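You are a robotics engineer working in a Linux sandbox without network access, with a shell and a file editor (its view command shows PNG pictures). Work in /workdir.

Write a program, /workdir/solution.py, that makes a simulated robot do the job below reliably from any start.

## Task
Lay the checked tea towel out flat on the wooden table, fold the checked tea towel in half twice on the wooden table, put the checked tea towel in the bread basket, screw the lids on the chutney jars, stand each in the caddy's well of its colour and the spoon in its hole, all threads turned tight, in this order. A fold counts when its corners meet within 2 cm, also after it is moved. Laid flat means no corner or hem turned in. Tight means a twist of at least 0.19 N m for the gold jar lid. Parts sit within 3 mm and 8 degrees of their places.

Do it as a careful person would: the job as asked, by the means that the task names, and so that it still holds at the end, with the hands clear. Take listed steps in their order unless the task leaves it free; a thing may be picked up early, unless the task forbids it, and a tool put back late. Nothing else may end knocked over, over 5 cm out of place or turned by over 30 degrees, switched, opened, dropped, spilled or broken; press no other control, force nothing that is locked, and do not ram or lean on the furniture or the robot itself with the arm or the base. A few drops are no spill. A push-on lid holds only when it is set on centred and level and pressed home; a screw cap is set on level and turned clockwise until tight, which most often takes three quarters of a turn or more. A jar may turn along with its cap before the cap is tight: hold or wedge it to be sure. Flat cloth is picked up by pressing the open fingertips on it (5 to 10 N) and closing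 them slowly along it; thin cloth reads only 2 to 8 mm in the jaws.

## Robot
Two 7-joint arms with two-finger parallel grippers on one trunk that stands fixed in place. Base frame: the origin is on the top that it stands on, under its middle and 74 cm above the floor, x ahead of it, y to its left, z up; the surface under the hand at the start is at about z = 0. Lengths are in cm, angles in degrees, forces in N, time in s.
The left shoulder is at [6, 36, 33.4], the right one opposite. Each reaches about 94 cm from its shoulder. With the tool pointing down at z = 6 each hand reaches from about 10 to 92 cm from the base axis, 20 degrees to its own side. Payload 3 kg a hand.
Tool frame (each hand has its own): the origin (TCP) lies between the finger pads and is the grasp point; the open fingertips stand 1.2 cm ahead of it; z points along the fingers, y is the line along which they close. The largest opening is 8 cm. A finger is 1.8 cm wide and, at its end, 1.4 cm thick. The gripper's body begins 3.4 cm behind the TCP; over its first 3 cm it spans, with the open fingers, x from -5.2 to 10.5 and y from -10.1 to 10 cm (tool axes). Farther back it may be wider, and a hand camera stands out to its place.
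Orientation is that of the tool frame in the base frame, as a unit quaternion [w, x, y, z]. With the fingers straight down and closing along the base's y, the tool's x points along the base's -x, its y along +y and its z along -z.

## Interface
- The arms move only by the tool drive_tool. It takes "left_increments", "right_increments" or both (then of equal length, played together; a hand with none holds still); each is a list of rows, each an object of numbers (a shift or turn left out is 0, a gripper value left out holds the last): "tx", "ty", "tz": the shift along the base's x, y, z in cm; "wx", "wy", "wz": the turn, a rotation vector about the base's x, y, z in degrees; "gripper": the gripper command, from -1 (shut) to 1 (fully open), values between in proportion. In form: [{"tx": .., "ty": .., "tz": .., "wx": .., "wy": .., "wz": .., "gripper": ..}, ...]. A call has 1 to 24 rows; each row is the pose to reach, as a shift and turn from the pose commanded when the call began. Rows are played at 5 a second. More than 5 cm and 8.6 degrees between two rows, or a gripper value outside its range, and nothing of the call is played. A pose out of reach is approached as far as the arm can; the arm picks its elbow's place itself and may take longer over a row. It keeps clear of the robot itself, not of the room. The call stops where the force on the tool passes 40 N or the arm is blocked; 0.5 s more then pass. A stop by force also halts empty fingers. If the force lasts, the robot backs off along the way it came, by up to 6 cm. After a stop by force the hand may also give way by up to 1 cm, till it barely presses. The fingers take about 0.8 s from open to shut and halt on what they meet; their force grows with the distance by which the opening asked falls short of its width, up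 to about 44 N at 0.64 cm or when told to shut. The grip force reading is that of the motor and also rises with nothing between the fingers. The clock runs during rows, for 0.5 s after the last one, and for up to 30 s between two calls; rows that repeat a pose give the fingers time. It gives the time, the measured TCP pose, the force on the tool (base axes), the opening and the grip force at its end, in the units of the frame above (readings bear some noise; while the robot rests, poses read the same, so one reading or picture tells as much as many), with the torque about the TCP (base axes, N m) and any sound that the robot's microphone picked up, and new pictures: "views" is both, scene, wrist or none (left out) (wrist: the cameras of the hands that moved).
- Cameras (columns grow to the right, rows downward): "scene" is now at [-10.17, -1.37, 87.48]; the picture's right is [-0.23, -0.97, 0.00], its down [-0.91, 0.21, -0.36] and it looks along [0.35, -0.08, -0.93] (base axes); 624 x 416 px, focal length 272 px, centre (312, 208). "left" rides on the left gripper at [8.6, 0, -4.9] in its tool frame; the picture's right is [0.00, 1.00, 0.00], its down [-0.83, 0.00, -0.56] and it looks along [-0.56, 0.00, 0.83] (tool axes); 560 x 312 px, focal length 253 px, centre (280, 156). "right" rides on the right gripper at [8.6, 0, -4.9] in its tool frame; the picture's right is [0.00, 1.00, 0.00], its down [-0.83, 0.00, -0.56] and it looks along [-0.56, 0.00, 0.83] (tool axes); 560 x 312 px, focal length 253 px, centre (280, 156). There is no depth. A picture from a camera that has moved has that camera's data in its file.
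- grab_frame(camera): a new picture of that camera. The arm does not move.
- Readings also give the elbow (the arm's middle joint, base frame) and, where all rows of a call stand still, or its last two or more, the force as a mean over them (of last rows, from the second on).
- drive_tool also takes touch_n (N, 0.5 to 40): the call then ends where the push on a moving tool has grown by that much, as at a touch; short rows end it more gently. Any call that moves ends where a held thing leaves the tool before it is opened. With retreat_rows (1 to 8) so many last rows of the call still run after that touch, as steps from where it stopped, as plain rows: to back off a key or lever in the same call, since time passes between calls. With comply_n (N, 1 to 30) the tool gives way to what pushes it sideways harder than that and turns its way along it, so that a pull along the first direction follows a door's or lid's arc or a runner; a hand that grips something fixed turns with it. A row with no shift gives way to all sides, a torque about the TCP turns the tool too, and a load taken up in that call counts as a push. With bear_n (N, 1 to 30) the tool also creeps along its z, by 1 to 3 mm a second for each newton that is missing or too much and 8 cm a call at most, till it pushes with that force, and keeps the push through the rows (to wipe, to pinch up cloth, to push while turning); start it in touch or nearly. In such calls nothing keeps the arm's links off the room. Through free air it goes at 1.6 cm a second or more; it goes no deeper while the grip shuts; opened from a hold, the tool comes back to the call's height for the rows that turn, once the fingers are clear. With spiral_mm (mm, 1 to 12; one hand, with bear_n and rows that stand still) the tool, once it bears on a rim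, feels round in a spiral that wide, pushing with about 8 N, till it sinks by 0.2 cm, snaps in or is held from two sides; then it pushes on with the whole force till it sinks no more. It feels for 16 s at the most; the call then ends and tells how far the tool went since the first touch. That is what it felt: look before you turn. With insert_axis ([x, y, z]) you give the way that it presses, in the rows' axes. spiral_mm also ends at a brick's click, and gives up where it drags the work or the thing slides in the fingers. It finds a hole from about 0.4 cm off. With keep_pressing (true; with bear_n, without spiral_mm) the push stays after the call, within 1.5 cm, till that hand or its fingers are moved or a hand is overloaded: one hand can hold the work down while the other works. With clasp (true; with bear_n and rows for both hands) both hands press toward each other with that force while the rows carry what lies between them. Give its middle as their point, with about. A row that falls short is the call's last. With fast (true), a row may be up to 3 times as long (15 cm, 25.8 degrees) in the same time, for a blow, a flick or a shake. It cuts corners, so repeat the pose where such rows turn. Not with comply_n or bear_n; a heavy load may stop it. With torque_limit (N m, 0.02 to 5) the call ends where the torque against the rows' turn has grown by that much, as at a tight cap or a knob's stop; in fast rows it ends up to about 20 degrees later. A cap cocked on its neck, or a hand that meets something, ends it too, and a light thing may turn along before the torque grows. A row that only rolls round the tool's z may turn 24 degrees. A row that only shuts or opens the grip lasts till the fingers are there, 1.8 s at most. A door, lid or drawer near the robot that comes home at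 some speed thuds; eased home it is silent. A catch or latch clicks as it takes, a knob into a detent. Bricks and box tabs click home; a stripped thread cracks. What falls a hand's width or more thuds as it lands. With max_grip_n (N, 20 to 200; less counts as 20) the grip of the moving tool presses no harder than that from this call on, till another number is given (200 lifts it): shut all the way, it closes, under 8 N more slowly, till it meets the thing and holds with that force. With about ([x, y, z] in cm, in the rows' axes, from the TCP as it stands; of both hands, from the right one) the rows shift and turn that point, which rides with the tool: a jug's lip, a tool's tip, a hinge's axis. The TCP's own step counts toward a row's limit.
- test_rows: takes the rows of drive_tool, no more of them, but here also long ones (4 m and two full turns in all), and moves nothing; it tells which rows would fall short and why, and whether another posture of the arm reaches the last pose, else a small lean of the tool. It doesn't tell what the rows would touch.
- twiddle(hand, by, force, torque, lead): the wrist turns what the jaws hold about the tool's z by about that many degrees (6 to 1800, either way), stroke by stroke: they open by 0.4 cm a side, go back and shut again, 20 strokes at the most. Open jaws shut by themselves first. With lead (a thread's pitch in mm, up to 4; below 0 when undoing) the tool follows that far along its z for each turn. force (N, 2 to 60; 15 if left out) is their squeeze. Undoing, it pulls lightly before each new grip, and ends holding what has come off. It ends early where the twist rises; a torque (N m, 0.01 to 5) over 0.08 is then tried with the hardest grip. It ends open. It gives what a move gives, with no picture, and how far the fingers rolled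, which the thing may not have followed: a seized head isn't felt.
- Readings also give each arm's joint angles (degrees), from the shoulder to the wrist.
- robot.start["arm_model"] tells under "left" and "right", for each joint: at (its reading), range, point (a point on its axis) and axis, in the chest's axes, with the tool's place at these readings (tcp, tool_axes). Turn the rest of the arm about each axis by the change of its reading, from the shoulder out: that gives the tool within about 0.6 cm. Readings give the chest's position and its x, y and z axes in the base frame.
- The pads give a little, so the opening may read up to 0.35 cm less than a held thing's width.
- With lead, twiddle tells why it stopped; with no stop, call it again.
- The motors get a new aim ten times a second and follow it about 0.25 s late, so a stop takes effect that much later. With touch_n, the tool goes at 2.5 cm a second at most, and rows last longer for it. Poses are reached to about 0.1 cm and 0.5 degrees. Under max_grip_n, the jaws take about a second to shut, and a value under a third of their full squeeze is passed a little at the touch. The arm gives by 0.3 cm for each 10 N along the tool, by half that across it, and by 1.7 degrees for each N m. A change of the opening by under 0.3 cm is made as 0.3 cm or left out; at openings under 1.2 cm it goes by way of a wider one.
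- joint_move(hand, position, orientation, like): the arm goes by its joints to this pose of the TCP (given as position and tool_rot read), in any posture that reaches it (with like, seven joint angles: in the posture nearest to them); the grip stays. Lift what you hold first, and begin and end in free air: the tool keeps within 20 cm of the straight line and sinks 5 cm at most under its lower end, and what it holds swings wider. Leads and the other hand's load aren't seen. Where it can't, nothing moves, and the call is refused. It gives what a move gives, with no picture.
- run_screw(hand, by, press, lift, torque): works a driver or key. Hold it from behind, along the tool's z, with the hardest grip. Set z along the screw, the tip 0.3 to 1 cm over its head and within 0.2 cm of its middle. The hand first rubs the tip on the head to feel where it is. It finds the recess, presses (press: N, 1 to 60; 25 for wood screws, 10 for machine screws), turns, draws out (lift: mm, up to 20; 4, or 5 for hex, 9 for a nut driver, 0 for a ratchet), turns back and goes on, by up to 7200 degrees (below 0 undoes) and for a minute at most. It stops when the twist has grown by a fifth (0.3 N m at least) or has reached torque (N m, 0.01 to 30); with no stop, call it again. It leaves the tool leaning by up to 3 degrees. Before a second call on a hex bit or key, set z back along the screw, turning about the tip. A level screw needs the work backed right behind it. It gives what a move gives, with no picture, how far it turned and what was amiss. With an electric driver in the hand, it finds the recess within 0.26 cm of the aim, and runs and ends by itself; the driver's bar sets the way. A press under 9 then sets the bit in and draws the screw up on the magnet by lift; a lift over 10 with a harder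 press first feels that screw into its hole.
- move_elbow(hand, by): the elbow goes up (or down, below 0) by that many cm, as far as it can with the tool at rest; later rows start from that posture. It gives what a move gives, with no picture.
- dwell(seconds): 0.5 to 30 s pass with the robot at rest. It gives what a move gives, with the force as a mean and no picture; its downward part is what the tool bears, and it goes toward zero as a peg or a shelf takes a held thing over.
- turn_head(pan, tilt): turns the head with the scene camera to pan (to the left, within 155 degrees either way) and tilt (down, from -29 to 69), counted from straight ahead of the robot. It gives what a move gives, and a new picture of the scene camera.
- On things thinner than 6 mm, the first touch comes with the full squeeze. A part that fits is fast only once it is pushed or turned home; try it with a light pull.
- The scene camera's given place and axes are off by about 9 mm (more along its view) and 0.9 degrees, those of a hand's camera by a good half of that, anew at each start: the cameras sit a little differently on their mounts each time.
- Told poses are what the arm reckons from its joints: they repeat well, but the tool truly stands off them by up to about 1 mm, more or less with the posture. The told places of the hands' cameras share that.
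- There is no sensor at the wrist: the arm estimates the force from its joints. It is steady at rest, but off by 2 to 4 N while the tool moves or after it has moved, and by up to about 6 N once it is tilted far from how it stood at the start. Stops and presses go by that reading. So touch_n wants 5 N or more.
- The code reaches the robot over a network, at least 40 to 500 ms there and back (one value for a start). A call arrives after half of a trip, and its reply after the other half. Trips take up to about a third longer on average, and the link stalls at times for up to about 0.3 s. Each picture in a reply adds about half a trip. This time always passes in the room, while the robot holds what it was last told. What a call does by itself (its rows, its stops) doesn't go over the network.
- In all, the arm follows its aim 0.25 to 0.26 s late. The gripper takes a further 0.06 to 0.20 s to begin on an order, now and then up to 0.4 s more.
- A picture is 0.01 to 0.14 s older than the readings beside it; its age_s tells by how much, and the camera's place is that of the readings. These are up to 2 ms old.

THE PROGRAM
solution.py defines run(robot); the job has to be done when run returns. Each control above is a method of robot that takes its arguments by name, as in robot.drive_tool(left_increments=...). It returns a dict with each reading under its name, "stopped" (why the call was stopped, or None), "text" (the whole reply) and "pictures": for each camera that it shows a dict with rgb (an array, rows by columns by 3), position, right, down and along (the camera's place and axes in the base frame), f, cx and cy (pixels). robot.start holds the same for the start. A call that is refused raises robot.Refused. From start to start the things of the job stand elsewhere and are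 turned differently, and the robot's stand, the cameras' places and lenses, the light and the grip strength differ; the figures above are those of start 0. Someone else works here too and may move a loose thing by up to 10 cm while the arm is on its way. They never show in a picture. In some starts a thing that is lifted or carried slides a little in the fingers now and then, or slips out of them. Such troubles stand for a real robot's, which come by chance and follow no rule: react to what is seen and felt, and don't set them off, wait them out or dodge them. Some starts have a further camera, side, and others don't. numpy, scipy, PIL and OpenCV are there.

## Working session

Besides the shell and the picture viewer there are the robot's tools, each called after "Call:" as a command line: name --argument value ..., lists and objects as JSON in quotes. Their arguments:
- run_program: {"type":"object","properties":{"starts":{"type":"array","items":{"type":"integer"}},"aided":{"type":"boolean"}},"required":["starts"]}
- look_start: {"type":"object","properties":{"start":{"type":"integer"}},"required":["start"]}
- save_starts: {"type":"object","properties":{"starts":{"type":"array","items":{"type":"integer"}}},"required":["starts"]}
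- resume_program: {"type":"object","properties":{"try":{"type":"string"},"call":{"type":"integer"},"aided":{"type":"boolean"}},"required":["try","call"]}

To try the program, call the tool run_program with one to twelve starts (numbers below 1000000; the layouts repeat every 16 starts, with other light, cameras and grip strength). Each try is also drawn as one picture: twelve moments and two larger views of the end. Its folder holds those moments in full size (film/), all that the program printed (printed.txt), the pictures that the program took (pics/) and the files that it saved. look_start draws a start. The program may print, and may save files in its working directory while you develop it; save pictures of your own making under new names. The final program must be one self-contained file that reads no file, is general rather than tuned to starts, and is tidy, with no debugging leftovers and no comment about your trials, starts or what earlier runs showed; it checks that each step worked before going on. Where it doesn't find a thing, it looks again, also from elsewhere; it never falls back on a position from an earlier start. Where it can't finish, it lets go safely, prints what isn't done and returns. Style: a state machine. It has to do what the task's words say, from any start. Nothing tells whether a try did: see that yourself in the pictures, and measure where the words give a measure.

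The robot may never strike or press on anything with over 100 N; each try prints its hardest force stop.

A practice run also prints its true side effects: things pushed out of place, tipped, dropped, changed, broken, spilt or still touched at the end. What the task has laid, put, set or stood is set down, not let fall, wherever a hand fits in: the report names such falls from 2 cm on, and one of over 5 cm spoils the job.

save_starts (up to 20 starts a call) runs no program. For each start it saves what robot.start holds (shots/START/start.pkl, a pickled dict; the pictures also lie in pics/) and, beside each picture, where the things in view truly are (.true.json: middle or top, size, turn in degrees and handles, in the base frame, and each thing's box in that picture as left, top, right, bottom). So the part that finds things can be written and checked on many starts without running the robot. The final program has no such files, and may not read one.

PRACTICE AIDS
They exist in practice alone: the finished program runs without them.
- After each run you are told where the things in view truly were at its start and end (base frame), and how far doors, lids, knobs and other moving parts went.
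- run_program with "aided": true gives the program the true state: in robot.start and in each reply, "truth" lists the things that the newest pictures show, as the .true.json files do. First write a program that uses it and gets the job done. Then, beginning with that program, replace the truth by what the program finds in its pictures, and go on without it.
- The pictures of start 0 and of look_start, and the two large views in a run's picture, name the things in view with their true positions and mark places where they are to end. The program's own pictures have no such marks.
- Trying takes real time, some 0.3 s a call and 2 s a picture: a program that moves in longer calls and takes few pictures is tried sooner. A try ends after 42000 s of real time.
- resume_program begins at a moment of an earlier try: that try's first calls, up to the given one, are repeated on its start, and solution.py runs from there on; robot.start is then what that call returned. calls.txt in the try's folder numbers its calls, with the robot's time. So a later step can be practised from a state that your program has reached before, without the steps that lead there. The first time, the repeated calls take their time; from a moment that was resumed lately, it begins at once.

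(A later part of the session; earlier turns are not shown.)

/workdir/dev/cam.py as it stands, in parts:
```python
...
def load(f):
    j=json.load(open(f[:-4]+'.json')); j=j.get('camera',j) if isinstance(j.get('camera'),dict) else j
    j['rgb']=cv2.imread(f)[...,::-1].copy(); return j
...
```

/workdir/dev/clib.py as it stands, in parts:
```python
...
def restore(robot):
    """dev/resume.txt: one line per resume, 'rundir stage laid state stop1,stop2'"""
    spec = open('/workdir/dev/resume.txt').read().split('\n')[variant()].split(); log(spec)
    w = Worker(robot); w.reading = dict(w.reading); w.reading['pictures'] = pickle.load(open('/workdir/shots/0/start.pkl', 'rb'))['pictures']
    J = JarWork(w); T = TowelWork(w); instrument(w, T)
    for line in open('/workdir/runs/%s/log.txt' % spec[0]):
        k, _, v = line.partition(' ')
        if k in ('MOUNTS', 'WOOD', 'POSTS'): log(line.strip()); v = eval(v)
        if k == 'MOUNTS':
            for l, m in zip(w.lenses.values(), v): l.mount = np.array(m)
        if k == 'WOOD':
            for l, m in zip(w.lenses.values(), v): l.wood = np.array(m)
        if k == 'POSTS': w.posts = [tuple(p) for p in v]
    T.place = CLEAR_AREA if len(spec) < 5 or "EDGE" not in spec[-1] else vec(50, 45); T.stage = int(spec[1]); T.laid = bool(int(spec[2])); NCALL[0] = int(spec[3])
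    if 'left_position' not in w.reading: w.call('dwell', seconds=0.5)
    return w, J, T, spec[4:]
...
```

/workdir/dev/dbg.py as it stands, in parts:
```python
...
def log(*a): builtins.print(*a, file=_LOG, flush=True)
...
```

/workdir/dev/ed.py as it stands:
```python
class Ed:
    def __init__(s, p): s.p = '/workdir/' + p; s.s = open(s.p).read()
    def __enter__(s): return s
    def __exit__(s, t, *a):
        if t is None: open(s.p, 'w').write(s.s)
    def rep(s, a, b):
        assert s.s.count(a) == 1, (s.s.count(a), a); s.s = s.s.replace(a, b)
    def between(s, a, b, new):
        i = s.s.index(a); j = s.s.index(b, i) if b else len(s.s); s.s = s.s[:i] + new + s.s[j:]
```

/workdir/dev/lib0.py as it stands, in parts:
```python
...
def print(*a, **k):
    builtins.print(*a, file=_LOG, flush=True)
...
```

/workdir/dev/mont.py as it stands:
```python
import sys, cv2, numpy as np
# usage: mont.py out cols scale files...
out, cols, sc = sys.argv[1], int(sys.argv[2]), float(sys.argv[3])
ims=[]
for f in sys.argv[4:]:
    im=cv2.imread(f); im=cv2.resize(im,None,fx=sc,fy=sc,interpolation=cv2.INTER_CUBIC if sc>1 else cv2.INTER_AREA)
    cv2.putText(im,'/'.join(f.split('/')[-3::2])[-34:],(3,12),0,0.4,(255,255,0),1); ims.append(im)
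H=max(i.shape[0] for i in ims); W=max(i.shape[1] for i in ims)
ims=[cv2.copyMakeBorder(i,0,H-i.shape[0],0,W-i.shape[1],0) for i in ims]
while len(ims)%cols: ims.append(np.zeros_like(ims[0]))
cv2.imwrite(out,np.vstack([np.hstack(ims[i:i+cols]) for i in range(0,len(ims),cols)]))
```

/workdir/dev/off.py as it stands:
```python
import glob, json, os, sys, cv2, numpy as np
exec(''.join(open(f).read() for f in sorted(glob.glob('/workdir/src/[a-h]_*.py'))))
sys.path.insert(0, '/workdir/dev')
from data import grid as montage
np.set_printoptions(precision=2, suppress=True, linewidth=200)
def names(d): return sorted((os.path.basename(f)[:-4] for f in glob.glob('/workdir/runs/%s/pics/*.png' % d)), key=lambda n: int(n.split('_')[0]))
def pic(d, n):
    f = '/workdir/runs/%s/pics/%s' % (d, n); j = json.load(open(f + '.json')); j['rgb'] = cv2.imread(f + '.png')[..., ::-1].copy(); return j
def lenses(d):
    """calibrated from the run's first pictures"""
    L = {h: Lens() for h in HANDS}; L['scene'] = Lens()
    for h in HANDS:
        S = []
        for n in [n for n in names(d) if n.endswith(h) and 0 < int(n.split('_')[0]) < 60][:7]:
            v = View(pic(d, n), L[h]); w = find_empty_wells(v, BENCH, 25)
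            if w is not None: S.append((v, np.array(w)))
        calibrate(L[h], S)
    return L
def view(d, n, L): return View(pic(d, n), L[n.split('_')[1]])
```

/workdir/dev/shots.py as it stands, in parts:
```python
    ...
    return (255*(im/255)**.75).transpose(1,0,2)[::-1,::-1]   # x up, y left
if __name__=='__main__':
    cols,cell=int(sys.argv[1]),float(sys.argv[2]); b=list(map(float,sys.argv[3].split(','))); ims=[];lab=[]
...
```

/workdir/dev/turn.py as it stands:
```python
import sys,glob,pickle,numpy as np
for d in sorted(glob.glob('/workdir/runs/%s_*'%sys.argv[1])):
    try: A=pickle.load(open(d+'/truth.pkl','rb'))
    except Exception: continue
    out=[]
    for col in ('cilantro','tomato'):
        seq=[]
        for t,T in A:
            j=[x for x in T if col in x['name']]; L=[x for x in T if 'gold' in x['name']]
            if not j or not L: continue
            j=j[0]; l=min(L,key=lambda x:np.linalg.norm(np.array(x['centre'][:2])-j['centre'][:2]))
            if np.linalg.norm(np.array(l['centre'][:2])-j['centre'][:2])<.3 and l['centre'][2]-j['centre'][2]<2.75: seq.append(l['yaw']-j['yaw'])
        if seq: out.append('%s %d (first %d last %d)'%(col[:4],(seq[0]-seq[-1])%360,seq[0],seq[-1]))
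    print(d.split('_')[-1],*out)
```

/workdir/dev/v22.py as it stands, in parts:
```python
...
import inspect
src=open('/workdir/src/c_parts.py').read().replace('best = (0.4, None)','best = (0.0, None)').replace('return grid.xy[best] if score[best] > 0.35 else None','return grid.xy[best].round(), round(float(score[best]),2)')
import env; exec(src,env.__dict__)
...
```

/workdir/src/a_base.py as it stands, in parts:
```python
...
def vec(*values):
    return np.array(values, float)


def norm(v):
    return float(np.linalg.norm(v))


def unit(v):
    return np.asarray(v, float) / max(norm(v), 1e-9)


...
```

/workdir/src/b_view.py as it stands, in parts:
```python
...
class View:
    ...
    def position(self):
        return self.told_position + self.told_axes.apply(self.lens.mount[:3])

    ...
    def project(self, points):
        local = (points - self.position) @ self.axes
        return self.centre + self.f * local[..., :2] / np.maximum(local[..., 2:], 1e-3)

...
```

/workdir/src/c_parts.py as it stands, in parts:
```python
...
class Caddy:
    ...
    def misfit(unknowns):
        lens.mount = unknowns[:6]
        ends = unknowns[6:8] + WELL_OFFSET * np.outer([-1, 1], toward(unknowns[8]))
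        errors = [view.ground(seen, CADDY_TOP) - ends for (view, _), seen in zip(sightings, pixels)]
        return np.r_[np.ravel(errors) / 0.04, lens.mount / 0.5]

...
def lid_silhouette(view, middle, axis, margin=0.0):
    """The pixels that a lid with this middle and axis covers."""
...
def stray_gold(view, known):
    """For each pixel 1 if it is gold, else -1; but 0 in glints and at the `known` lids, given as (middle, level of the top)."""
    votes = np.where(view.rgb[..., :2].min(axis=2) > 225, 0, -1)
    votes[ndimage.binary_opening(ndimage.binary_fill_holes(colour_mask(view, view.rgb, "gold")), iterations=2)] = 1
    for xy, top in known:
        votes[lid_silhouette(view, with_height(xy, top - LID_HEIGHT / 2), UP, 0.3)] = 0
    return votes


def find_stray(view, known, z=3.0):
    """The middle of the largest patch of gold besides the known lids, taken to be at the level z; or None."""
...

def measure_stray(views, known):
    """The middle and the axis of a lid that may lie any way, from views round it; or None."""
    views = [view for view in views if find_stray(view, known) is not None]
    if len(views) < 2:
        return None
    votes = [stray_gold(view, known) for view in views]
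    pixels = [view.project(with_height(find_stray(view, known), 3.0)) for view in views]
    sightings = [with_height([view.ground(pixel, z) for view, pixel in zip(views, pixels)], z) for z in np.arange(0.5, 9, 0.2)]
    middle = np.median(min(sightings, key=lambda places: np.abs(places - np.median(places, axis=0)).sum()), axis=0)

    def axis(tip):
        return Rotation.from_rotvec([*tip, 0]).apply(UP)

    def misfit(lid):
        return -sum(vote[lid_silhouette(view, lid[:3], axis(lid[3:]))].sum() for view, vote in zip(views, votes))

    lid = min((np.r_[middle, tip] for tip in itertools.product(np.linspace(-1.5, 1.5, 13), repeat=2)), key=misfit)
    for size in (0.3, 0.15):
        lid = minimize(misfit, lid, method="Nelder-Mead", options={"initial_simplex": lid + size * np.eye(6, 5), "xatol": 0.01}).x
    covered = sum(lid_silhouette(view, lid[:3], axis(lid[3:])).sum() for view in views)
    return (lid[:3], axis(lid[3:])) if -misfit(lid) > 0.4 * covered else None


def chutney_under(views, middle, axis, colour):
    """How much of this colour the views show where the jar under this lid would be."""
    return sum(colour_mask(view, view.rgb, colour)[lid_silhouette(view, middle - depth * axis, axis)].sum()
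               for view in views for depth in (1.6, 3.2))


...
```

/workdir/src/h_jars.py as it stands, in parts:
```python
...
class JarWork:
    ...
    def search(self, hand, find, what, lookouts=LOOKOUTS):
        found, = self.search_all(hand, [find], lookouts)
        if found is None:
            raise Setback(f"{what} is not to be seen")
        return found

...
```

Call:
run_program --starts '[64,66,67,68,70,76]' --aided true

```text
start 64: the program ran to its end; ended at 971 s after 898 calls; force stops 0; side effects: none; picture: runs/195_start64/film.png
truly, at the start (base frame, cm): checked tea towel middle [22.6, -24.2, 1.8], its own corners [[19.6, -16.6, 0.1], [14.1, -22.2, 2.0], [29.0, -35.4, 0.3], [36.9, -20.6, 0.1]], 31% lying open; wooden table top [36.9, -26.2, 0.0], turned -90.0 degrees; bread basket top [20.7, -56.4, 0.5], turned -77.0 degrees; wooden caddy middle [22.1, 2.3, 1.2], turned -101.0 degrees; cilantro chutney jar middle [30.8, 18.6, 3.0], turned -85.0 degrees; tomato chutney jar middle [23.0, 18.0, 3.0], turned -85.0 degrees; chutney spoon middle [19.4, 14.4, 6.3], turned -85.0 degrees; gold jar lid middle [15.2, 17.3, 1.1], turned -85.0 degrees; gold jar lid middle [7.4, 16.6, 1.1], turned -85.0 degrees; leaflet middle [64.6, -24.0, 13.3], turned -90.0 degrees; bread basket middle [20.7, -56.4, 2.0], turned -77.0 degrees
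truly, at the end (base frame, cm): checked tea towel middle [22.6, -24.2, 1.8], its own corners [[19.6, -16.6, 0.1], [14.1, -22.2, 2.0], [29.0, -35.4, 0.3], [36.9, -20.6, 0.1]], 31% lying open; wooden table top [36.9, -26.2, 0.0], turned -90.0 degrees; bread basket top [20.7, -56.4, 0.5], turned -77.0 degrees; wooden caddy middle [22.2, 2.2, 1.2], turned -101.0 degrees; cilantro chutney jar middle [18.6, 2.8, 3.2], turned 15.0 degrees; tomato chutney jar middle [25.9, 1.4, 3.2], turned 41.0 degrees; chutney spoon middle [21.6, -0.8, 6.5], turned -93.0 degrees; gold jar lid middle [18.6, 2.8, 5.5], turned -172.0 degrees; gold jar lid middle [25.9, 1.4, 5.5], turned -76.0 degrees; narrow dish middle [19.1, 17.8, 1.3], turned -85.0 degrees; bread basket middle [20.7, -56.4, 2.0], turned -77.0 degrees; leaflet middle [64.6, -24.0, 13.3], turned -90.0 degrees

start 66: the program ran to its end; ended at 1371 s after 1086 calls; force stops 0; side effects: none; picture: runs/195_start66/film.png
truly, at the start (base frame, cm): checked tea towel middle [22.6, -24.2, 1.8], its own corners [[19.6, -16.6, 0.1], [14.1, -22.2, 2.0], [29.0, -35.4, 0.3], [36.9, -20.6, 0.1]], 31% lying open; wooden table top [36.9, -26.2, 0.0], turned -90.0 degrees; bread basket top [21.6, -57.0, 0.5], turned -86.0 degrees; wooden caddy middle [20.5, 4.9, 1.2], turned -80.0 degrees; cilantro chutney jar middle [31.1, 20.7, 3.0], turned -82.0 degrees; tomato chutney jar middle [23.4, 19.6, 3.0], turned -82.0 degrees; chutney spoon middle [19.9, 15.9, 6.3], turned -82.0 degrees; gold jar lid middle [15.6, 18.5, 1.1], turned -82.0 degrees; gold jar lid middle [7.9, 17.4, 1.1], turned -82.0 degrees; leaflet middle [62.4, -21.5, 13.3], turned -91.0 degrees; bread basket middle [21.6, -57.0, 2.0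], turned -86.0 degrees
truly, at the end (base frame, cm): checked tea towel middle [22.6, -24.2, 1.8], its own corners [[19.6, -16.6, 0.1], [14.1, -22.2, 2.0], [29.0, -35.4, 0.3], [36.9, -20.6, 0.1]], 31% lying open; wooden table top [36.9, -26.2, 0.0], turned -90.0 degrees; bread basket top [21.6, -57.0, 0.5], turned -86.0 degrees; wooden caddy middle [20.6, 5.0, 1.2], turned -80.0 degrees; cilantro chutney jar middle [17.0, 4.3, 3.2], turned 110.0 degrees; tomato chutney jar middle [24.3, 5.6, 3.2], turned -32.0 degrees; chutney spoon middle [21.2, 2.2, 6.5], turned -81.0 degrees; gold jar lid middle [17.0, 4.3, 5.5], turned 136.0 degrees; gold jar lid middle [24.3, 5.6, 5.5], turned -175.0 degrees; narrow dish middle [19.6, 19.3, 1.3], turned -82.0 degrees; bread basket middle [21.6, -57.0, 2.0], turned -86.0 degrees; leaflet middle [62.4, -21.5, 13.3], turned -91.0 degrees

start 67: the program ran to its end; ended at 1201 s after 1069 calls; force stops 0; side effects: none; picture: runs/195_start67/film.png
truly, at the start (base frame, cm): checked tea towel middle [22.6, -24.2, 1.8], its own corners [[19.6, -16.6, 0.1], [14.1, -22.2, 2.0], [29.0, -35.4, 0.3], [36.9, -20.6, 0.1]], 31% lying open; wooden table top [36.9, -26.2, 0.0], turned -90.0 degrees; wooden caddy middle [20.5, 2.7, 1.2], turned -87.0 degrees; cilantro chutney jar middle [31.0, 18.0, 3.0], turned -86.0 degrees; tomato chutney jar middle [23.2, 17.5, 3.0], turned -86.0 degrees; chutney spoon middle [19.5, 14.1, 6.3], turned -86.0 degrees; gold jar lid middle [15.4, 17.0, 1.1], turned -86.0 degrees; gold jar lid middle [7.7, 16.5, 1.1], turned -86.0 degrees; leaflet middle [65.6, -25.3, 13.3], turned -88.0 degrees; bread basket middle [21.6, -57.3, 2.0], turned -91.0 degrees
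truly, at the end (base frame, cm): checked tea towel middle [22.6, -24.2, 1.8], its own corners [[19.6, -16.6, 0.1], [14.1, -22.2, 2.0], [29.0, -35.4, 0.3], [36.9, -20.6, 0.1]], 31% lying open; wooden table top [36.9, -26.2, 0.0], turned -90.0 degrees; wooden caddy middle [20.5, 2.5, 1.2], turned -89.0 degrees; cilantro chutney jar middle [16.8, 2.5, 3.2], turned 48.0 degrees; tomato chutney jar middle [24.3, 2.6, 3.2], turned 7.0 degrees; chutney spoon middle [20.6, -0.3, 6.5], turned -84.0 degrees; gold jar lid middle [16.8, 2.5, 5.5], turned 111.0 degrees; gold jar lid middle [24.3, 2.6, 5.5], turned -134.0 degrees; narrow dish middle [19.4, 17.2, 1.3], turned -85.0 degrees; bread basket middle [21.6, -57.3, 2.0], turned -91.0 degrees; leaflet middle [65.6, -25.3, 13.3], turned -88.0 degrees

start 68: the program ran to its end; ended at 1351 s after 1351 calls; force stops 1, the hardest at 41 N; side effects: chutney spoon is still touched; picture: runs/195_start68/film.png
truly, at the start (base frame, cm): checked tea towel middle [22.6, -24.2, 1.8], its own corners [[19.6, -16.6, 0.1], [14.1, -22.2, 2.0], [29.0, -35.4, 0.3], [36.9, -20.6, 0.1]], 31% lying open; wooden table top [36.9, -26.2, 0.0], turned -90.0 degrees; wooden caddy middle [23.6, 2.9, 1.2], turned -89.0 degrees; cilantro chutney jar middle [30.8, 17.1, 3.0], turned -97.0 degrees; tomato chutney jar middle [23.0, 18.1, 3.0], turned -97.0 degrees; chutney spoon middle [18.8, 15.4, 6.3], turned -97.0 degrees; gold jar lid middle [15.3, 19.1, 1.1], turned -97.0 degrees; gold jar lid middle [7.6, 20.1, 1.1], turned -97.0 degrees; leaflet middle [64.7, -18.5, 13.3], turned -90.0 degrees; bread basket middle [20.5, -56.4, 2.0], turned -84.0 degrees
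truly, at the end (base frame, cm): checked tea towel middle [22.6, -24.2, 1.8], its own corners [[19.6, -16.6, 0.1], [14.1, -22.2, 2.0], [29.0, -35.4, 0.3], [36.9, -20.6, 0.1]], 31% lying open; wooden table top [36.9, -26.2, 0.0], turned -90.0 degrees; wooden caddy middle [23.5, 2.8, 1.2], turned -90.0 degrees; cilantro chutney jar middle [36.8, 11.7, 2.6], turned -17.0 degrees; tomato chutney jar middle [27.2, 2.8, 3.2], turned 66.0 degrees; chutney spoon middle [55.1, 37.0, 8.8], turned 50.0 degrees; gold jar lid middle [37.3, 13.9, 2.7], turned -13.0 degrees; gold jar lid middle [27.2, 2.8, 5.5], turned 61.0 degrees; narrow dish middle [19.2, 18.8, 1.3], turned -97.0 degrees; leaflet middle [64.7, -18.5, 13.3], turned -90.0 degrees

start 70: the program ran to its end; ended at 984 s after 1099 calls; force stops 0; side effects: none; picture: runs/195_start70/film.png
truly, at the start (base frame, cm): checked tea towel middle [22.6, -24.2, 1.8], its own corners [[19.6, -16.6, 0.1], [14.1, -22.2, 2.0], [29.0, -35.4, 0.3], [36.9, -20.6, 0.1]], 31% lying open; wooden table top [36.9, -26.2, 0.0], turned -90.0 degrees; wooden caddy middle [20.6, 4.2, 1.2], turned -80.0 degrees; cilantro chutney jar middle [31.3, 18.7, 3.0], turned -92.0 degrees; tomato chutney jar middle [23.5, 18.9, 3.0], turned -92.0 degrees; chutney spoon middle [19.5, 15.8, 6.3], turned -92.0 degrees; gold jar lid middle [15.7, 19.1, 1.1], turned -92.0 degrees; gold jar lid middle [7.9, 19.3, 1.1], turned -92.0 degrees; leaflet middle [63.0, -21.8, 13.3], turned -87.0 degrees; bread basket middle [22.2, -57.5, 2.0], turned -87.0 degrees
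truly, at the end (base frame, cm): checked tea towel middle [22.6, -24.2, 1.8], its own corners [[19.6, -16.6, 0.1], [14.1, -22.2, 2.0], [29.0, -35.4, 0.3], [36.9, -20.6, 0.1]], 31% lying open; wooden table top [36.9, -26.2, 0.0], turned -90.0 degrees; wooden caddy middle [20.7, 4.4, 1.2], turned -79.0 degrees; cilantro chutney jar middle [17.1, 3.6, 3.2], turned -171.0 degrees; tomato chutney jar middle [24.4, 5.0, 3.2], turned 4.0 degrees; chutney spoon middle [21.3, 1.6, 6.5], turned -72.0 degrees; gold jar lid middle [17.1, 3.6, 5.5], turned -67.0 degrees; gold jar lid middle [24.4, 5.0, 5.5], turned 6.0 degrees; narrow dish middle [19.6, 19.2, 1.3], turned -91.0 degrees; bread basket middle [22.2, -57.5, 2.0], turned -87.0 degrees; leaflet middle [63.0, -21.8, 13.3], turned -87.0 degrees

start 76: the program ran to its end; ended at 1204 s after 1113 calls; force stops 0; side effects: none; picture: runs/195_start76/film.png
truly, at the start (base frame, cm): checked tea towel middle [22.6, -24.2, 1.8], its own corners [[19.6, -16.6, 0.1], [14.1, -22.2, 2.0], [29.0, -35.4, 0.3], [36.9, -20.6, 0.1]], 31% lying open; wooden table top [36.9, -26.2, 0.0], turned -90.0 degrees; cilantro chutney jar middle [31.1, 17.5, 3.0], turned -90.0 degrees; tomato chutney jar middle [23.3, 17.5, 3.0], turned -90.0 degrees; bread basket middle [22.8, -56.3, 2.0], turned -83.0 degrees; leaflet middle [65.8, -21.2, 13.3], turned -92.0 degrees
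truly, at the end (base frame, cm): checked tea towel middle [22.6, -24.2, 1.8], its own corners [[19.6, -16.6, 0.1], [14.1, -22.2, 2.0], [29.0, -35.4, 0.3], [36.9, -20.6, 0.1]], 31% lying open; wooden table top [36.9, -26.2, 0.0], turned -90.0 degrees; wooden caddy middle [22.8, 3.2, 1.2], turned -76.0 degrees; cilantro chutney jar middle [19.2, 2.2, 3.2], turned 31.0 degrees; chutney spoon middle [23.5, 0.4, 6.5], turned -179.0 degrees; gold jar lid middle [19.2, 2.2, 5.5], turned 147.0 degrees; gold jar lid middle [26.4, 4.1, 5.5], turned 163.0 degrees; narrow dish middle [19.4, 17.7, 1.3], turned -90.0 degrees; bread basket middle [22.8, -56.3, 2.0], turned -83.0 degrees; leaflet middle [65.8, -21.2, 13.3], turned -92.0 degrees
```

```bash
cd /workdir && python3 dev/turn.py 195; for s in 64 66 67 68 70 76; do echo == $s $(grep -c '   stray' runs/195_start$s/log.txt); grep -v noreach runs/195_start$s/log.txt | grep 'SETB\|STOP\|reseat' | grep -v 'jar the held thing left' | sed 's/array//g; s/  */ /g' | cut -c1-110 | uniq -c; done; grep -v noreach runs/195_start68/log.txt | grep -v '^set_upright' | sed 's/array//g; s/  */ /g' | cut -c1-170 | tail -42 | head -22
```

```text
start64 cila 353 (first 166 last -187) toma 353 (first 236 last -117)
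start66 cila 353 (first 19 last 26) toma 352 (first 209 last -143)
start67 cila 352 (first 55 last 63) toma 351 (first 210 last -141)
start68 cila 355 (first 63 last 68) toma 0 (first -5 last -5)
start70 cila 353 (first 97 last 104) toma 355 (first -3 last 2)
start76 cila 352 (first 108 last 116) toma 353 (first -80 last 287)
== 64 14
== 66 16
      1 SETBACK set_upright the fingers missed the stray lid
== 67 17
      1 SETBACK set_upright the fingers missed the stray lid
      1 SETBACK stand_jar the jar did not slide into its well
== 68 18
      1 SETBACK set_upright the fingers missed the stray lid
      1  STOP 417.5 stopped in row 2 (right hand): it sank and bears again, or is held from two sides; the commanded p
      1  STOP 835.0 stopped in row 5 (right hand): the force on the tool passed its limit at 41 N (the readings are fr
      9 SETBACK set_upright the stray lid cannot be made out
== 70 14
== 76 17
      1  STOP 98.1 stopped in row 15 (left hand): the held thing left the tool; the commanded pose is now the measured
      1 SETBACK take_spoon stopped in row 15 (left hand): the held thing left the tool
      1  STOP 121.8 stopped in row 11 (left hand): the held thing left the tool; the commanded pose is now the measure
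      1 SETBACK pick_up_spoon stopped in row 11 (left hand): the held thing left the tool
      1  STOP 216.9 stopped in row 1 (right hand): the held thing left the tool; the commanded pose is now the measure
      1 SETBACK set_upright stopped in row 1 (right hand): the held thing left the tool
      1 SETBACK set_upright the fingers missed the stray lid
      1  STOP 776.4 stopped in row 1 (right hand): the held thing left the tool; the commanded pose is now the measure
 felt 1.64 [42.13 5.39 2.6 75.05 0. 0. ] F [-2.9 -1.4 -3.4] w 0.0 (([42.2, 5.4, 0.7]), 0, -81.0, None)
cap_jar red 751.8 call 685
screw_lid red 778.6 call 704
 STOP 835.0 stopped in row 5 (right hand): the force on the tool passed its limit at 41 N (the readings are from after the stop); the commanded pose is 
stand_jar red 846.5 call 739
 DROP at [ 27.25 2.97 8.43 180.92 -0.46 -0.11] call 752
SETBACK stand_jar the held thing left the tool
 stray [26.94 0.5 5.1 ] [-0.02 -0.91 0.42] red tilt 65 TRUE (([27.1, 0.3, 5.3]), 57, 93.0, ([-0.04, -0.83, 0.52])) call 771 t 884.9
 plan [26.94 0.5 5.1 85.16 32. 0. ] [ 26.94 0.5 4.9 85.16 -33.12 0. ]
 felt 5.10 [26.93 0.53 5.15 85.1 32.28 -0.02] F [-2.9 -1.5 -2.5] w 7.19 (([27.1, 0.3, 5.3]), 57, 93.0, ([-0.04, -0.83, 0.52]))
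 felt 3.70 [ 41.96 5.04 4.91 74.88 -33. 0.1 ] F [-0.7 -1.8 -4.7] w 5.43 (([42.1, 5.2, 5.2]), 8, 79.0, ([0.04, 0.13, 1. ]))
 stray [41.8 4.64 5.27] [-0.02 -0.03 1. ] red tilt 2 TRUE (([41.9, 4.6, 4.9]), 0, 79.0, ([0., 0., 1.])) call 809 t 921.8
stand_jar red 927.1 call 814
 DROP at [ 27.25 2.95 8.46 180.92 -0.23 -0.23] call 827
SETBACK stand_jar the held thing left the tool
 stray [27.57 0.45 5.18] [ 0.17 -0.89 0.42] red tilt 65 TRUE (([27.7, 0.2, 5.2]), 59, 72.0, ([ 0.13, -0.87, 0.52])) call 846 t 966.1
 plan [ 27.57 0.45 5.18 104.39 32. 0. ] [ 27.57 0.45 4.9 104.39 -33.27 0. ]
 felt 5.18 [ 27.59 0.48 5.22 104.19 31.76 0.02] F [-2.7 -0.6 -2.2] w 7.19 (([27.7, 0.2, 5.2]), 59, 72.0, ([ 0.13, -0.87, 0.52]))
 felt 3.70 [ 42.04 4.95 4.99 75.41 -32.93 0.35] F [-1.2 -1.1 -4.3] w 5.41 (([42.1, 4.9, 5.2]), 8, 58.0, ([-0.04, 0.13, 1. ]))
 stray [42.05 4.5 5.2 ] [ 0.02 -0.09 1. ] red tilt 5 TRUE (([42.2, 4.5, 4.9]), 0, 58.0, ([0., 0., 1.])) call 884 t 1003.0
stand_jar red 1008.4 call 889
stand_jar green 1046.8 call 916
```

```bash
cd /workdir && cat > /tmp/s1.py <<'EOF'
exec(open('/workdir/dev/off.py').read())
d='195_start68'; L=lenses(d); N=names(d)[-5:]
print(N)
ims=[]; known=[(vec(27.2,2.8),6.0)]
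for n in N:
    v=view(d,n,L); print(v.position, find_stray(v,known))
    vote=stray_gold(v,known); sil=lid_silhouette(v,vec(37.3,13.9,2.7),unit(vec(.5,2.2,.1)))
    im=v.rgb.astype(np.uint8).copy(); m=np.stack([(vote>0)*255,sil*255,(vote==0)*255],-1).astype(np.uint8)
    ims+= [im,m]
im=np.concatenate([np.concatenate(ims[i:i+2],1) for i in range(2,len(ims),2)],0)
cv2.imwrite('/tmp/a.png',cv2.resize(im[...,::-1],None,fx=.8,fy=.8,interpolation=cv2.INTER_AREA))
EOF
python3 /tmp/s1.py
```

```text
['1385_right', '1388_right', '1403_right', '1410_right', '1413_right']
[22.34  9.99 36.25] [37.5  14.19]
[28.17 19.96 25.23] [37.19 13.69]
[47.78 13.92 25.24] [38.27 13.4 ]
[45.9   6.24 25.27] [37.2  14.38]
[34.73  5.73 25.39] [37.46 14.35]
```

View /tmp/a.png

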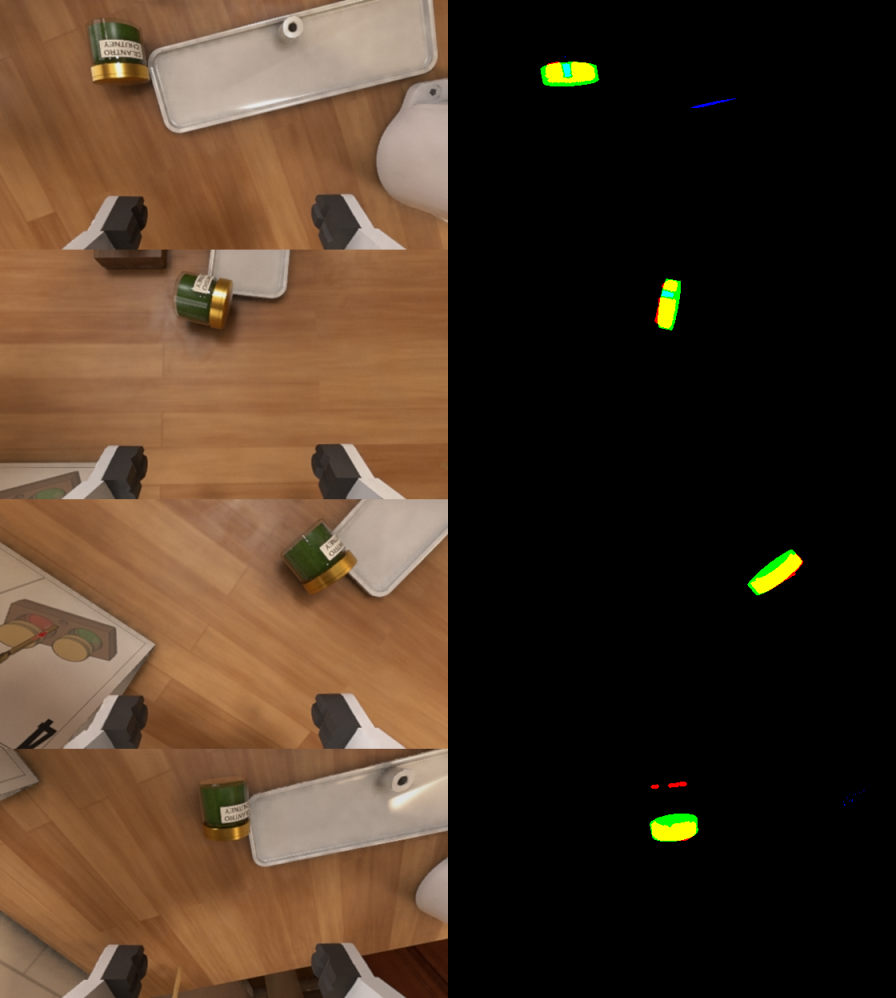

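```bash
cd /workdir && cat > /tmp/s2.py <<'EOF'
exec(open('/workdir/dev/off.py').read())
import re, inspect, multiprocessing as mp
src=open('/workdir/src/c_parts.py').read()
ms=src[src.index('def measure_stray'):src.index('def chutney_under')].replace("return (lid[:3], axis(lid[3:])) if -misfit(lid) > 0.4 * covered else None","return lid[:3], axis(lid[3:]), -misfit(lid)/covered")
exec(ms)
sg=stray_gold
def job(d):
    global stray_gold
    L=lenses(d); G=[]; cur=[]
    for n in names(d):
        if int(n.split('_')[0])<80 or not n.endswith('right'): continue
        z=json.load(open('/workdir/runs/%s/pics/%s.json'%(d,n)))['position'][2]
        if 24.7<z<25.3: cur.append(n)
        elif cur: G.append(cur); cur=[]
    lines=[l for l in open('/workdir/runs/%s/log.txt'%d) if l.startswith('   stray') or 'cannot be made out' in l]
    out=[]
    for g,l in zip(G,lines):
        m=re.search(r'TRUE \(array\(\[(.*?)\]\), (\d+)',l)
        if not m: c,t=vec(37.3,13.9,2.7),88
        else: c=np.array([float(x) for x in m[1].split(',')]); t=int(m[2])
        t=min(t,180-t); V=[view(d,n,L) for n in g]
        if norm(np.mean([v.position[:2] for v in V],0)-c[:2])>8: continue
        r=[]
        for w in (1,.6,.35):
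            def stray_gold(v,k):
                x=sg(v,[]).astype(float); p=v.project(c); yy,xx=np.mgrid[:312,:560]; x[(np.hypot(xx-p[0],yy-p[1])>48)]=-1; x[x<0]=-w; return x
            f=measure_stray(V,[])
            r+= [np.nan]*4 if f is None else [norm(f[0][:2]-c[:2]),f[0][2]-c[2],math.degrees(math.acos(abs(f[1][2])))-t,f[2]]
        out.append([t,c[2]]+r)
        if not m: break
    return out
if __name__=='__main__':
    R=np.array(sum(mp.Pool(6).map(job,['195_start%d'%s for s in (64,66,67,68,70,76)]),[]))
    for name,k in (('flat lid',(R[:,0]<5)&(R[:,1]<2)),('up jar',(R[:,0]<5)&(R[:,1]>4)),('tilted',(R[:,0]>=5)&(R[:,0]<80)),('edge',R[:,0]>=80)):
        print(name,k.sum()); print(' mean',np.nanmean(R[k,2:],0)); print(' max ',np.nanmax(np.abs(R[k,2:]),0)); print(' minscore',np.nanmin(R[k,5::4],0))
EOF
time OMP_NUM_THREADS=1 python3 /tmp/s2.py
```

```text
flat lid 32
 mean [ 0.11  0.2  15.33  0.84  0.1   0.21 10.8   0.86  0.1   0.22  8.35  0.87]
 max  [ 0.24  0.42 27.52  0.93  0.22  0.44 25.6   0.94  0.21  0.42 21.93  0.94]
 minscore [0.65 0.7  0.73]
up jar 35
 mean [0.09 0.14 5.69 0.91 0.09 0.16 4.32 0.92 0.09 0.17 3.64 0.93]
 max  [ 0.27  0.33 19.48  0.96  0.22  0.32 14.98  0.96  0.24  0.39 15.22  0.97]
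 minscore [0.82 0.83 0.85]
tilted 13
 mean [ 0.17 -0.03  7.23  0.84  0.15 -0.    5.72  0.86  0.15  0.03  4.4   0.86]
 max  [ 0.3   0.29 11.82  0.91  0.26  0.26  9.52  0.93  0.27  0.21  7.45  0.94]
 minscore [0.73 0.77 0.8 ]
edge 11
 mean [ 0.14  0.17 -2.84  0.62  0.14  0.24 -2.48  0.69  0.13  0.29 -2.24  0.73]
 max  [0.27 0.35 5.45 0.79 0.26 0.42 4.92 0.84 0.26 0.57 4.03 0.84]
 minscore [0.32 0.44 0.51]
real	1m20.768s
user	2m32.319s
sys	0m1.326s
```

```bash
cd /workdir && cat > /tmp/e1.py <<'EOF'
exec(open('/workdir/dev/ed.py').read())
with Ed('src/c_parts.py') as e:
    e.rep('''    """For each pixel 1 if it is gold, else -1; but 0 in glints and at the `known` lids, given as (middle, level of the top)."""
    votes = np.where(view.rgb[..., :2].min(axis=2) > 225, 0, -1)''', '''    """Each pixel's vote for a lid. Glints and the `known` lids, given as (middle, level of the top), have none.

    A vote against counts less, since a lid mirrors what is round it.
    """
    votes = np.where(view.rgb[..., :2].min(axis=2) > 225, 0.0, -0.4)''')
    e.rep("> 0.4 * covered", "> 0.25 * covered")
EOF
python3 /tmp/e1.py; cp -r src old/src_195; cd runs/191_start66/pics; python3 ../../../dev/mont.py /tmp/a.png 3 0.8 219_left.png 238_left.png 254_left.png 262_left.png 272_left.png 282_left.png 291_left.png 316_right.png 323_right.png
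```

```text
(no output)
```

View /tmp/a.png

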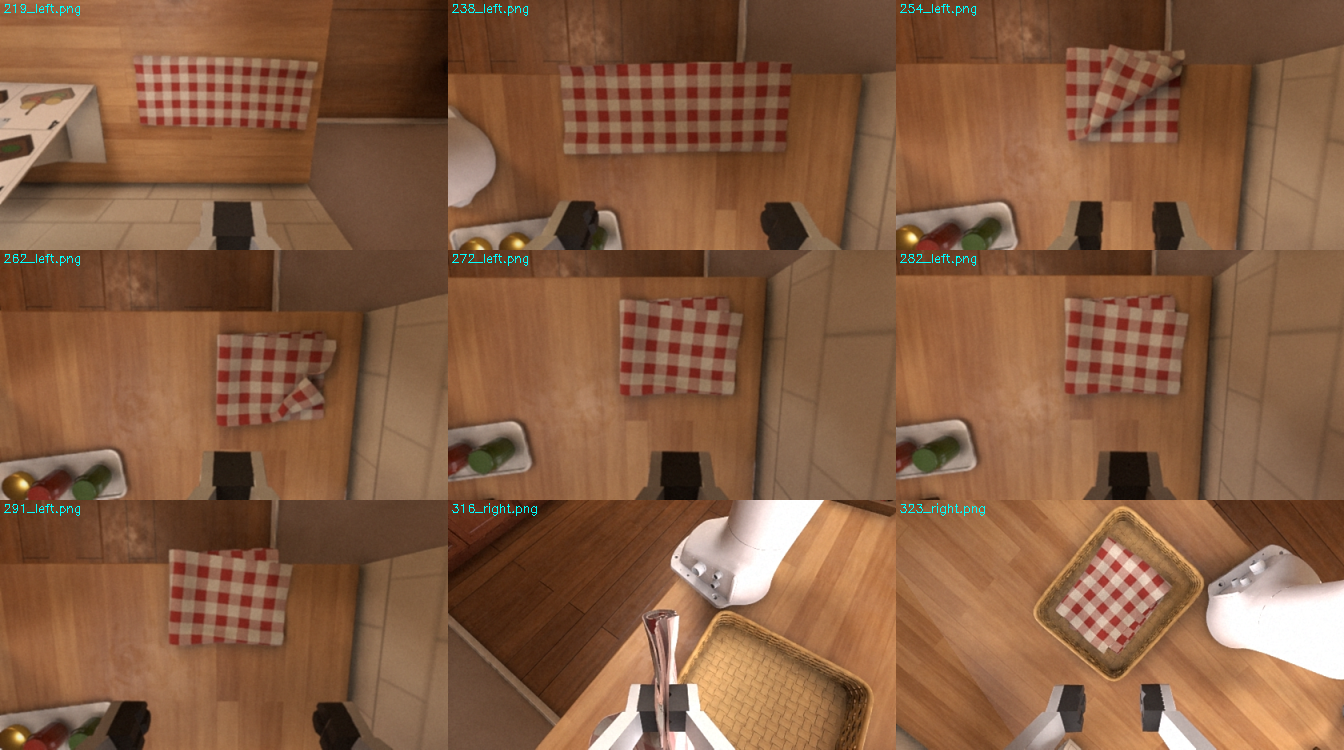

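```bash
cd /workdir && cat src/d_towel.py; cat dev/k2.py dev/rb.sh; tail -3 dev/resume.txt; ls runs | sed 's/_start.*//' | sort -n | uniq -c | tail -22 | tr '\n' ' '
```

```text
# ---------------------------------------------------------------- finding the towel

LENGTH, WIDTH, CHECK = 39.6, 31.5, 1.98
FINGER_ROW = 228  # a hand camera sees its own fingers below this row


class Corner:
    """A point of the towel's outline, the heading from it into the cloth, and how like a true corner it looks."""

    def __init__(self, xy, inward, likeness):
        self.xy, self.inward, self.likeness = xy, inward, likeness


class Rectangle:
    """A rectangle on the table; `ahead` is the direction of its sides that lies nearest to x."""

    def __init__(self, centre, yaw, depth, breadth):
        self.centre, self.yaw, self.depth, self.breadth = centre, yaw, depth, breadth
        self.ahead, self.left = toward(yaw), toward(yaw + 90)

    def point(self, ahead, left):
        return self.centre + np.multiply.outer(ahead, self.ahead) + np.multiply.outer(left, self.left)

    def corners(self):
        return self.point(self.depth / 2 * vec(-1, -1, 1, 1), self.breadth / 2 * vec(-1, 1, 1, -1))


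def checks(along, across):
    """The redness of the weave at these distances from the outer edges of a red check."""
    first, second = (np.clip(0.5 + 1.5 * np.sin(np.pi * d / CHECK), 0, 1) for d in (along, across))
    return 0.25 * (first + second) + 0.5 * first * second


def woodiness(red, yellow):
    """A measure of colour that is lower for both the white and the red of the cloth than for the wood next to it."""
    return yellow - 0.6 * np.maximum(red - yellow - 0.15, 0)


def correlation(a, b):
    a, b = (x - x.mean(axis=-1, keepdims=True) for x in (a, b))
    return (a * b).sum(axis=-1) / np.sqrt((a * a).sum(axis=-1) * (b * b).sum(axis=-1) + 1e-9)


class Towel:
    """The towel as one picture shows it, mapped onto the level z. Its red checks tell it from other things."""

    def __init__(self, view, near, reach=32.0, z=0.15, last_row=FINGER_ROW):
        grid = self.grid = Grid(near - reach, near + reach, 0.14)
        colours = view.sample(grid.xy, z)
        seen = np.isfinite(colours[..., 0]) & (view.project(with_height(grid.xy, z))[..., 1] < last_row)
        red, yellow = (np.where(seen, tint, 0).astype(np.float32)
                       for tint in view.tint(cv2.GaussianBlur(np.nan_to_num(colours), (0, 0), 1.0)))
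        self.redness = red
        spots = cv2.morphologyEx(((red > 0.12) & (red - yellow > 0.3)).astype(np.uint8), cv2.MORPH_OPEN, grid.disc(0.3))
        labels, count = ndimage.label(cv2.dilate(spots, grid.disc(2.2)))
        numbers = [ndimage.label(spots * (labels == label))[1] for label in range(1, count + 1)]
        self.found = max(numbers, default=0) >= 3
        if not self.found:
            return
        mask = self.cloth_around(spots * (labels == 1 + np.argmax(numbers)), red, yellow, seen)
        contour = max(cv2.findContours(mask, cv2.RETR_EXTERNAL, cv2.CHAIN_APPROX_NONE)[0], key=cv2.contourArea)
        self.mask = cv2.drawContours(np.zeros_like(mask), [contour], 0, 1, cv2.FILLED)
        self.soft_mask = cv2.GaussianBlur(self.mask.astype(np.float32), (0, 0), 1.0)
        self.outline = grid.low + grid.cell * contour[:, 0]
        self.centre = grid.xy[self.mask > 0].mean(axis=0)
        self.area = self.mask.sum() * grid.cell ** 2
        self.in_sight = cv2.erode(seen.astype(np.uint8), grid.disc(0.7), borderValue=0)
        self.rim = self.outline[self.in_sight[contour[:, 0, 1], contour[:, 0, 0]] > 0]
        self.whole = len(self.rim) == len(self.outline)

    def cloth_around(self, spots, red, yellow, seen):
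        """Tells cloth from the wood next to it, even where that shines."""
        grid = self.grid
        distance = ndimage.distance_transform_edt(spots == 0) * grid.cell
        core = cv2.morphologyEx(spots, cv2.MORPH_CLOSE, grid.disc(2.4)) > 0
        shade = woodiness(red, yellow)
        cloth = grid.mean_where(shade, core & (cv2.dilate(spots, grid.disc(0.3)) == 0), 2.0)
        shade = np.minimum(shade - cloth, 0.3)
        wood = grid.mean_over(cv2.dilate(grid.mean_over(shade * seen, 0.4), grid.disc(1.5)), 0.8)
        for _ in range(3):
            mask = seen & (((shade < wood / 2) & (distance < 3.4)) | (core & (shade < 0.09)))
            mask = cv2.morphologyEx(mask.astype(np.uint8), cv2.MORPH_OPEN, grid.disc(0.15))
            bare = seen & (ndimage.binary_fill_holes(cv2.dilate(mask, grid.disc(0.3))) == 0) & (shade > 0.02)
            wood = grid.mean_where(shade, bare, 0.6)
        filled = ndimage.binary_fill_holes(mask).astype(np.uint8)
        return filled & cv2.dilate(cv2.morphologyEx(filled, cv2.MORPH_OPEN, grid.disc(0.9)), grid.disc(0.45))

    def corners(self, least=0.72):
        """The true corners that lie flat and free, the clearest first."""
        cover = self.grid.at(self.grid.mean_over(self.mask, 2.0), self.outline)
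        peaks = (cover == ndimage.minimum_filter1d(cover, 31, mode="wrap")) & (cover > 0.15) & (cover < 0.4)
        peaks &= self.grid.at(self.in_sight, self.outline) > 0.9
        fitted = sorted((self.fit_corner(xy) for xy in self.outline[peaks]), key=lambda corner: -corner.likeness)
        return [corner for i, corner in enumerate(fitted)
                if corner.likeness > least and all(norm(corner.xy - other.xy) > 2 for other in fitted[:i])]

    def inward_at(self, xy, radius):
        close = (self.mask > 0) & (np.linalg.norm(self.grid.xy - xy, axis=2) < radius)
        return heading(self.grid.xy[close].mean(axis=0) - xy)

    def fit_corner(self, guess):
        """Fits two square edges to the outline here and compares the cloth between them with the weave."""
        steps = np.arange(0.3, 4.6, 0.3)
        rim = np.concatenate([np.c_[steps, 0 * steps + gap] for gap in (0.2, 0.45, -0.2, -0.45)])
        rim, side = np.r_[rim, rim[:, ::-1]], np.tile(np.sign(rim[:, 1]), 2)
        shifts, inward = np.arange(-0.75, 0.76, 0.15), self.inward_at(guess, 3.5)
        places = guess + np.array(list(itertools.product(shifts, shifts)))
        best = (-1.0,)
        for angle in inward + np.arange(-12, 12.1, 2):
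            edges = np.array([toward(angle - 45), toward(angle + 45)])
            fits = (2 * self.grid.at(self.soft_mask, places[:, None] + rim @ edges) - 1) @ side / len(side)
            best = max(best, (fits.max(), angle, places[fits.argmax()], edges), key=lambda trial: trial[0])
        fit, angle, xy, edges = best
        patch = np.array(list(itertools.product(steps, steps)))
        weaves = np.array([checks(*(patch + CHECK * vec(*phase)).T) for phase in itertools.product((0, 1), (0, 1))])
        return Corner(xy, angle, min(fit, correlation(weaves, self.grid.at(self.redness, xy + patch @ edges)).max()))

    def edge_end(self, corner, side):
        """The corner at the end of a straight long edge, though it be rumpled; or None. `side` is 1 for the left edge."""
        xy, way, step = corner.xy, toward(corner.inward + 45 * side), LENGTH / 8
        for _ in range(7):
            ring = self.outline[np.abs(np.linalg.norm(self.outline - xy, axis=1) - step) < 0.11] - xy
            if not len(ring) or (ring @ way).max() < 0.94 * step:
                return None
            way = unit(ring[(ring @ way).argmax()])
            xy = xy + step * way
        return Corner(xy + step * way, heading(way) - 135 * side, 0.0)

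    def tip(self, direction):
        """The end of the towel in this direction: a true corner if one lies there, else its farthest point."""
        reach = self.outline @ direction
        corners = [corner for corner in self.corners(0.6) if corner.xy @ direction > reach.max() - 2.5]
        xy = self.outline[reach.argmax()]
        return corners[0] if corners else Corner(xy, self.inward_at(xy, 7.0), 0.0)

    def skew(self, corner):
        """By how much a corner's edges are turned from the weave that shows in the towel's middle."""
        close = np.linalg.norm(self.grid.xy - self.centre, axis=2) < 6.0
        waves = np.exp(1j * np.pi / CHECK * self.grid.xy[close] @ np.array([toward(angle) for angle in range(180)]).T)
        strength = np.abs((self.redness[close] - self.redness[close].mean()) @ waves)
        return abs(nearest_turn(corner.inward - 45 - np.argmax(strength[:90] + strength[90:]), 0, 90))

    def long_side(self, corner):
        """1 if a corner's long edge is its left one, -1 if it is its right one, and 0 where that does not show."""
        left, right = (((self.outline - corner.xy) @ toward(corner.inward + turn)).max() for turn in (45, -45))
        return int(np.sign(left - right)) if max(left, right) > WIDTH + 0.5 else 0

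    def rectangle(self):
        """The rectangle along the outline's four sides, and how far the outline strays from it."""
        centre, _, angle = cv2.minAreaRect(self.outline.astype(np.float32))
        centre, yaw = np.array(centre), nearest_turn(angle, 0.0, 90.0)
        for _ in range(3):
            local = (self.outline - centre) @ np.array([toward(yaw), toward(yaw + 90)]).T
            sides = np.c_[local, -local]
            nearest = (sides - sides.max(axis=0)).argmax(axis=1)
            offsets = np.array([np.median(sides[nearest == i, i]) for i in range(4)])
            across, gaps = (sides[np.arange(len(sides)), (nearest + k) % 4] for k in (1, 0))
            gaps = gaps - offsets[nearest]
            centre = centre + (offsets[:2] - offsets[2:]) / 2 @ np.array([toward(yaw), toward(yaw + 90)])
            yaw -= math.degrees(np.clip(gaps, -0.5, 0.5) @ across / (across @ across))
        box = Rectangle(centre, yaw, *(offsets[:2] + offsets[2:] + self.grid.cell))
        missing = max(np.linalg.norm(self.outline - corner, axis=1).min() for corner in box.corners())
        return box, max(np.abs(gaps).max(), missing - 0.3)

    def evenness(self, box):
        """How well the worst patch of the rectangle shows one regular weave that runs along its sides."""
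        steps = np.arange(-2.8, 2.9, 0.4)
        patch = np.array(list(itertools.product(steps, steps)))
        phases = np.arange(0, 2 * CHECK, CHECK / 6)
        weaves = np.array([checks(*(patch + phase).T) for phase in itertools.product(phases, phases)])
        spans = [np.linspace(3.4 - size / 2, size / 2 - 3.4, round(size / 3.5)) for size in (box.depth, box.breadth)]
        return min(correlation(weaves, self.grid.at(self.redness, box.point(*(patch + middle).T))).max()
                   for middle in itertools.product(*spans))


def fit_end(outline, end, way, breadth):
    """Fits the end of a strip about this broad to points of its outline; returns its middle and the way toward it."""
    expected = breadth
    for _ in range(12):
        along, across = ((outline - end) @ np.array([way, left_of(way)]).T).T
        beside, side = np.abs(across) - breadth / 2, np.sign(across)
        front = along > beside
        gaps = np.where(front, along, beside)
        used = (along > -9) & (np.abs(gaps) < 4) & (np.hypot(along, beside) > 2)
        if min((used & front).sum(), (used & ~front).sum()) < 15:
            raise Setback("the edge to fold onto is not to be seen")
        slopes = np.c_[front, ~front * side, ~front / 2, np.where(front, -across, side * along)]
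        weights = used / np.sqrt(np.maximum(np.abs(gaps), 0.15))
        ahead, left, wider, turn = np.linalg.lstsq(np.r_[slopes * weights[:, None], [(0, 0, 2, 0)]],
                                                   np.r_[gaps * weights, 2 * (expected - breadth)], rcond=None)[0]
        end, way, breadth = end + ahead * way + left * left_of(way), toward(heading(way) + math.degrees(turn)), breadth + wider
    return end, way
def until(T, name, state='survey', n=12):
    state = getattr(T, state)
    for _ in range(n):
        if state is None or state.__name__ == name: return
        if state.__name__ == 'hang_from_corner': break
        state = state()
    raise Setback('did not get to ' + name)
def spy(w, xy=(38, 22), z=24, yaw=50, lean=30):
    w.travel('right', [view_pose(vec(*xy), z, yaw, lean)], over=22)
def stepwise(w, cam='right'):
    def carry(self, step=3.0, **paths):
        if list(paths) == ['left'] and np.ndim(paths['left']) == 2:
            for p in paths['left']: _carry(self, step, left=p); self.view(cam)
        else: _carry(self, step, **paths)
    Worker.carry = carry
_carry = Worker.carry
def normal(): Worker.carry = _carry
def seen(T): T.find_towel(); log('   misfit %.2f' % T.misfit(T.stage), 'call', NCALL[0])
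def sweep(T, pts, yaw=-52, lean=0, opening=0, roll=0, step=1.0):
    w = T.worker
    path = [pose(p[:2], p[2] + FINGERTIP, yaw, lean, roll) for p in pts]
    w.travel('left', at_height(path[0], 8), over=12, opening=opening)
    for p in path:
        w.move(left=p, step=step); w.view('right'); log('   ', tw())
    w.lift('left', 12)
def sweep2(T, pts, lean=0, turn=38, watch=True, step=1.0):
    """pts: (way along the sweep from its start, tip height)"""
    w = T.worker; towel = T.find_towel(); box = T.box = towel.rectangle()[0]; far = box.corners()[2]
    path = [pose(far - 19 * box.ahead + 0.5 * box.left + s * toward(box.yaw - 42.5), FINGERTIP + up, box.yaw + turn, lean) for s, up in pts]
    w.travel('left', at_height(path[0], 8), over=12, opening=0)
    if watch:
        spy(w, (40, 27), 11, 50, 35)
        for p in path: w.move(left=p, step=step); w.view('right')
        w.park('right')
    else: w.move(left=path, step=step)
    w.lift('left', 12); seen(T)
def presscrease(T, ins=0.7, sides=(2.0, -2.0)):
    w = T.worker; towel = T.find_towel(); box = T.box = towel.rectangle()[0]
    spy(w, (46, 22), 9, 80, 40); w.view('right')
    for side in sides:
        p = pose(box.point(ins - box.depth / 2, side), FINGERTIP + .45, box.yaw)
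        w.travel('left', at_height(p, 6), over=6 if side != sides[0] else 12, opening=8); w.press_down({'left': p}, 8.0); w.view('right'); w.lift('left', 6); w.view('right'); log('   ', tw())
    w.move(right=shifted(w.pose('right'), (0, -15), 10))
#!/bin/bash
cd /workdir; echo 0 > dev/variant.txt; dev/build.sh dev/clib.py dev/flib.py "$@" src/z_main.py dev/full.py dev/r5.py
181_start39 1 spoonhooks(w); jgo(J,9); log(J.caddy.hole, J.spoon_lean)
181_start44 0 spoonhooks(w); jgo(J,20)
      1 174       2 175      10 176       1 177       1 178       1 179       1 180       6 181       1 182       1 183       1 184       1 185       1 186       1 187       1 188      12 189       8 190      12 191       8 192       2 193       3 194       6 195 
```

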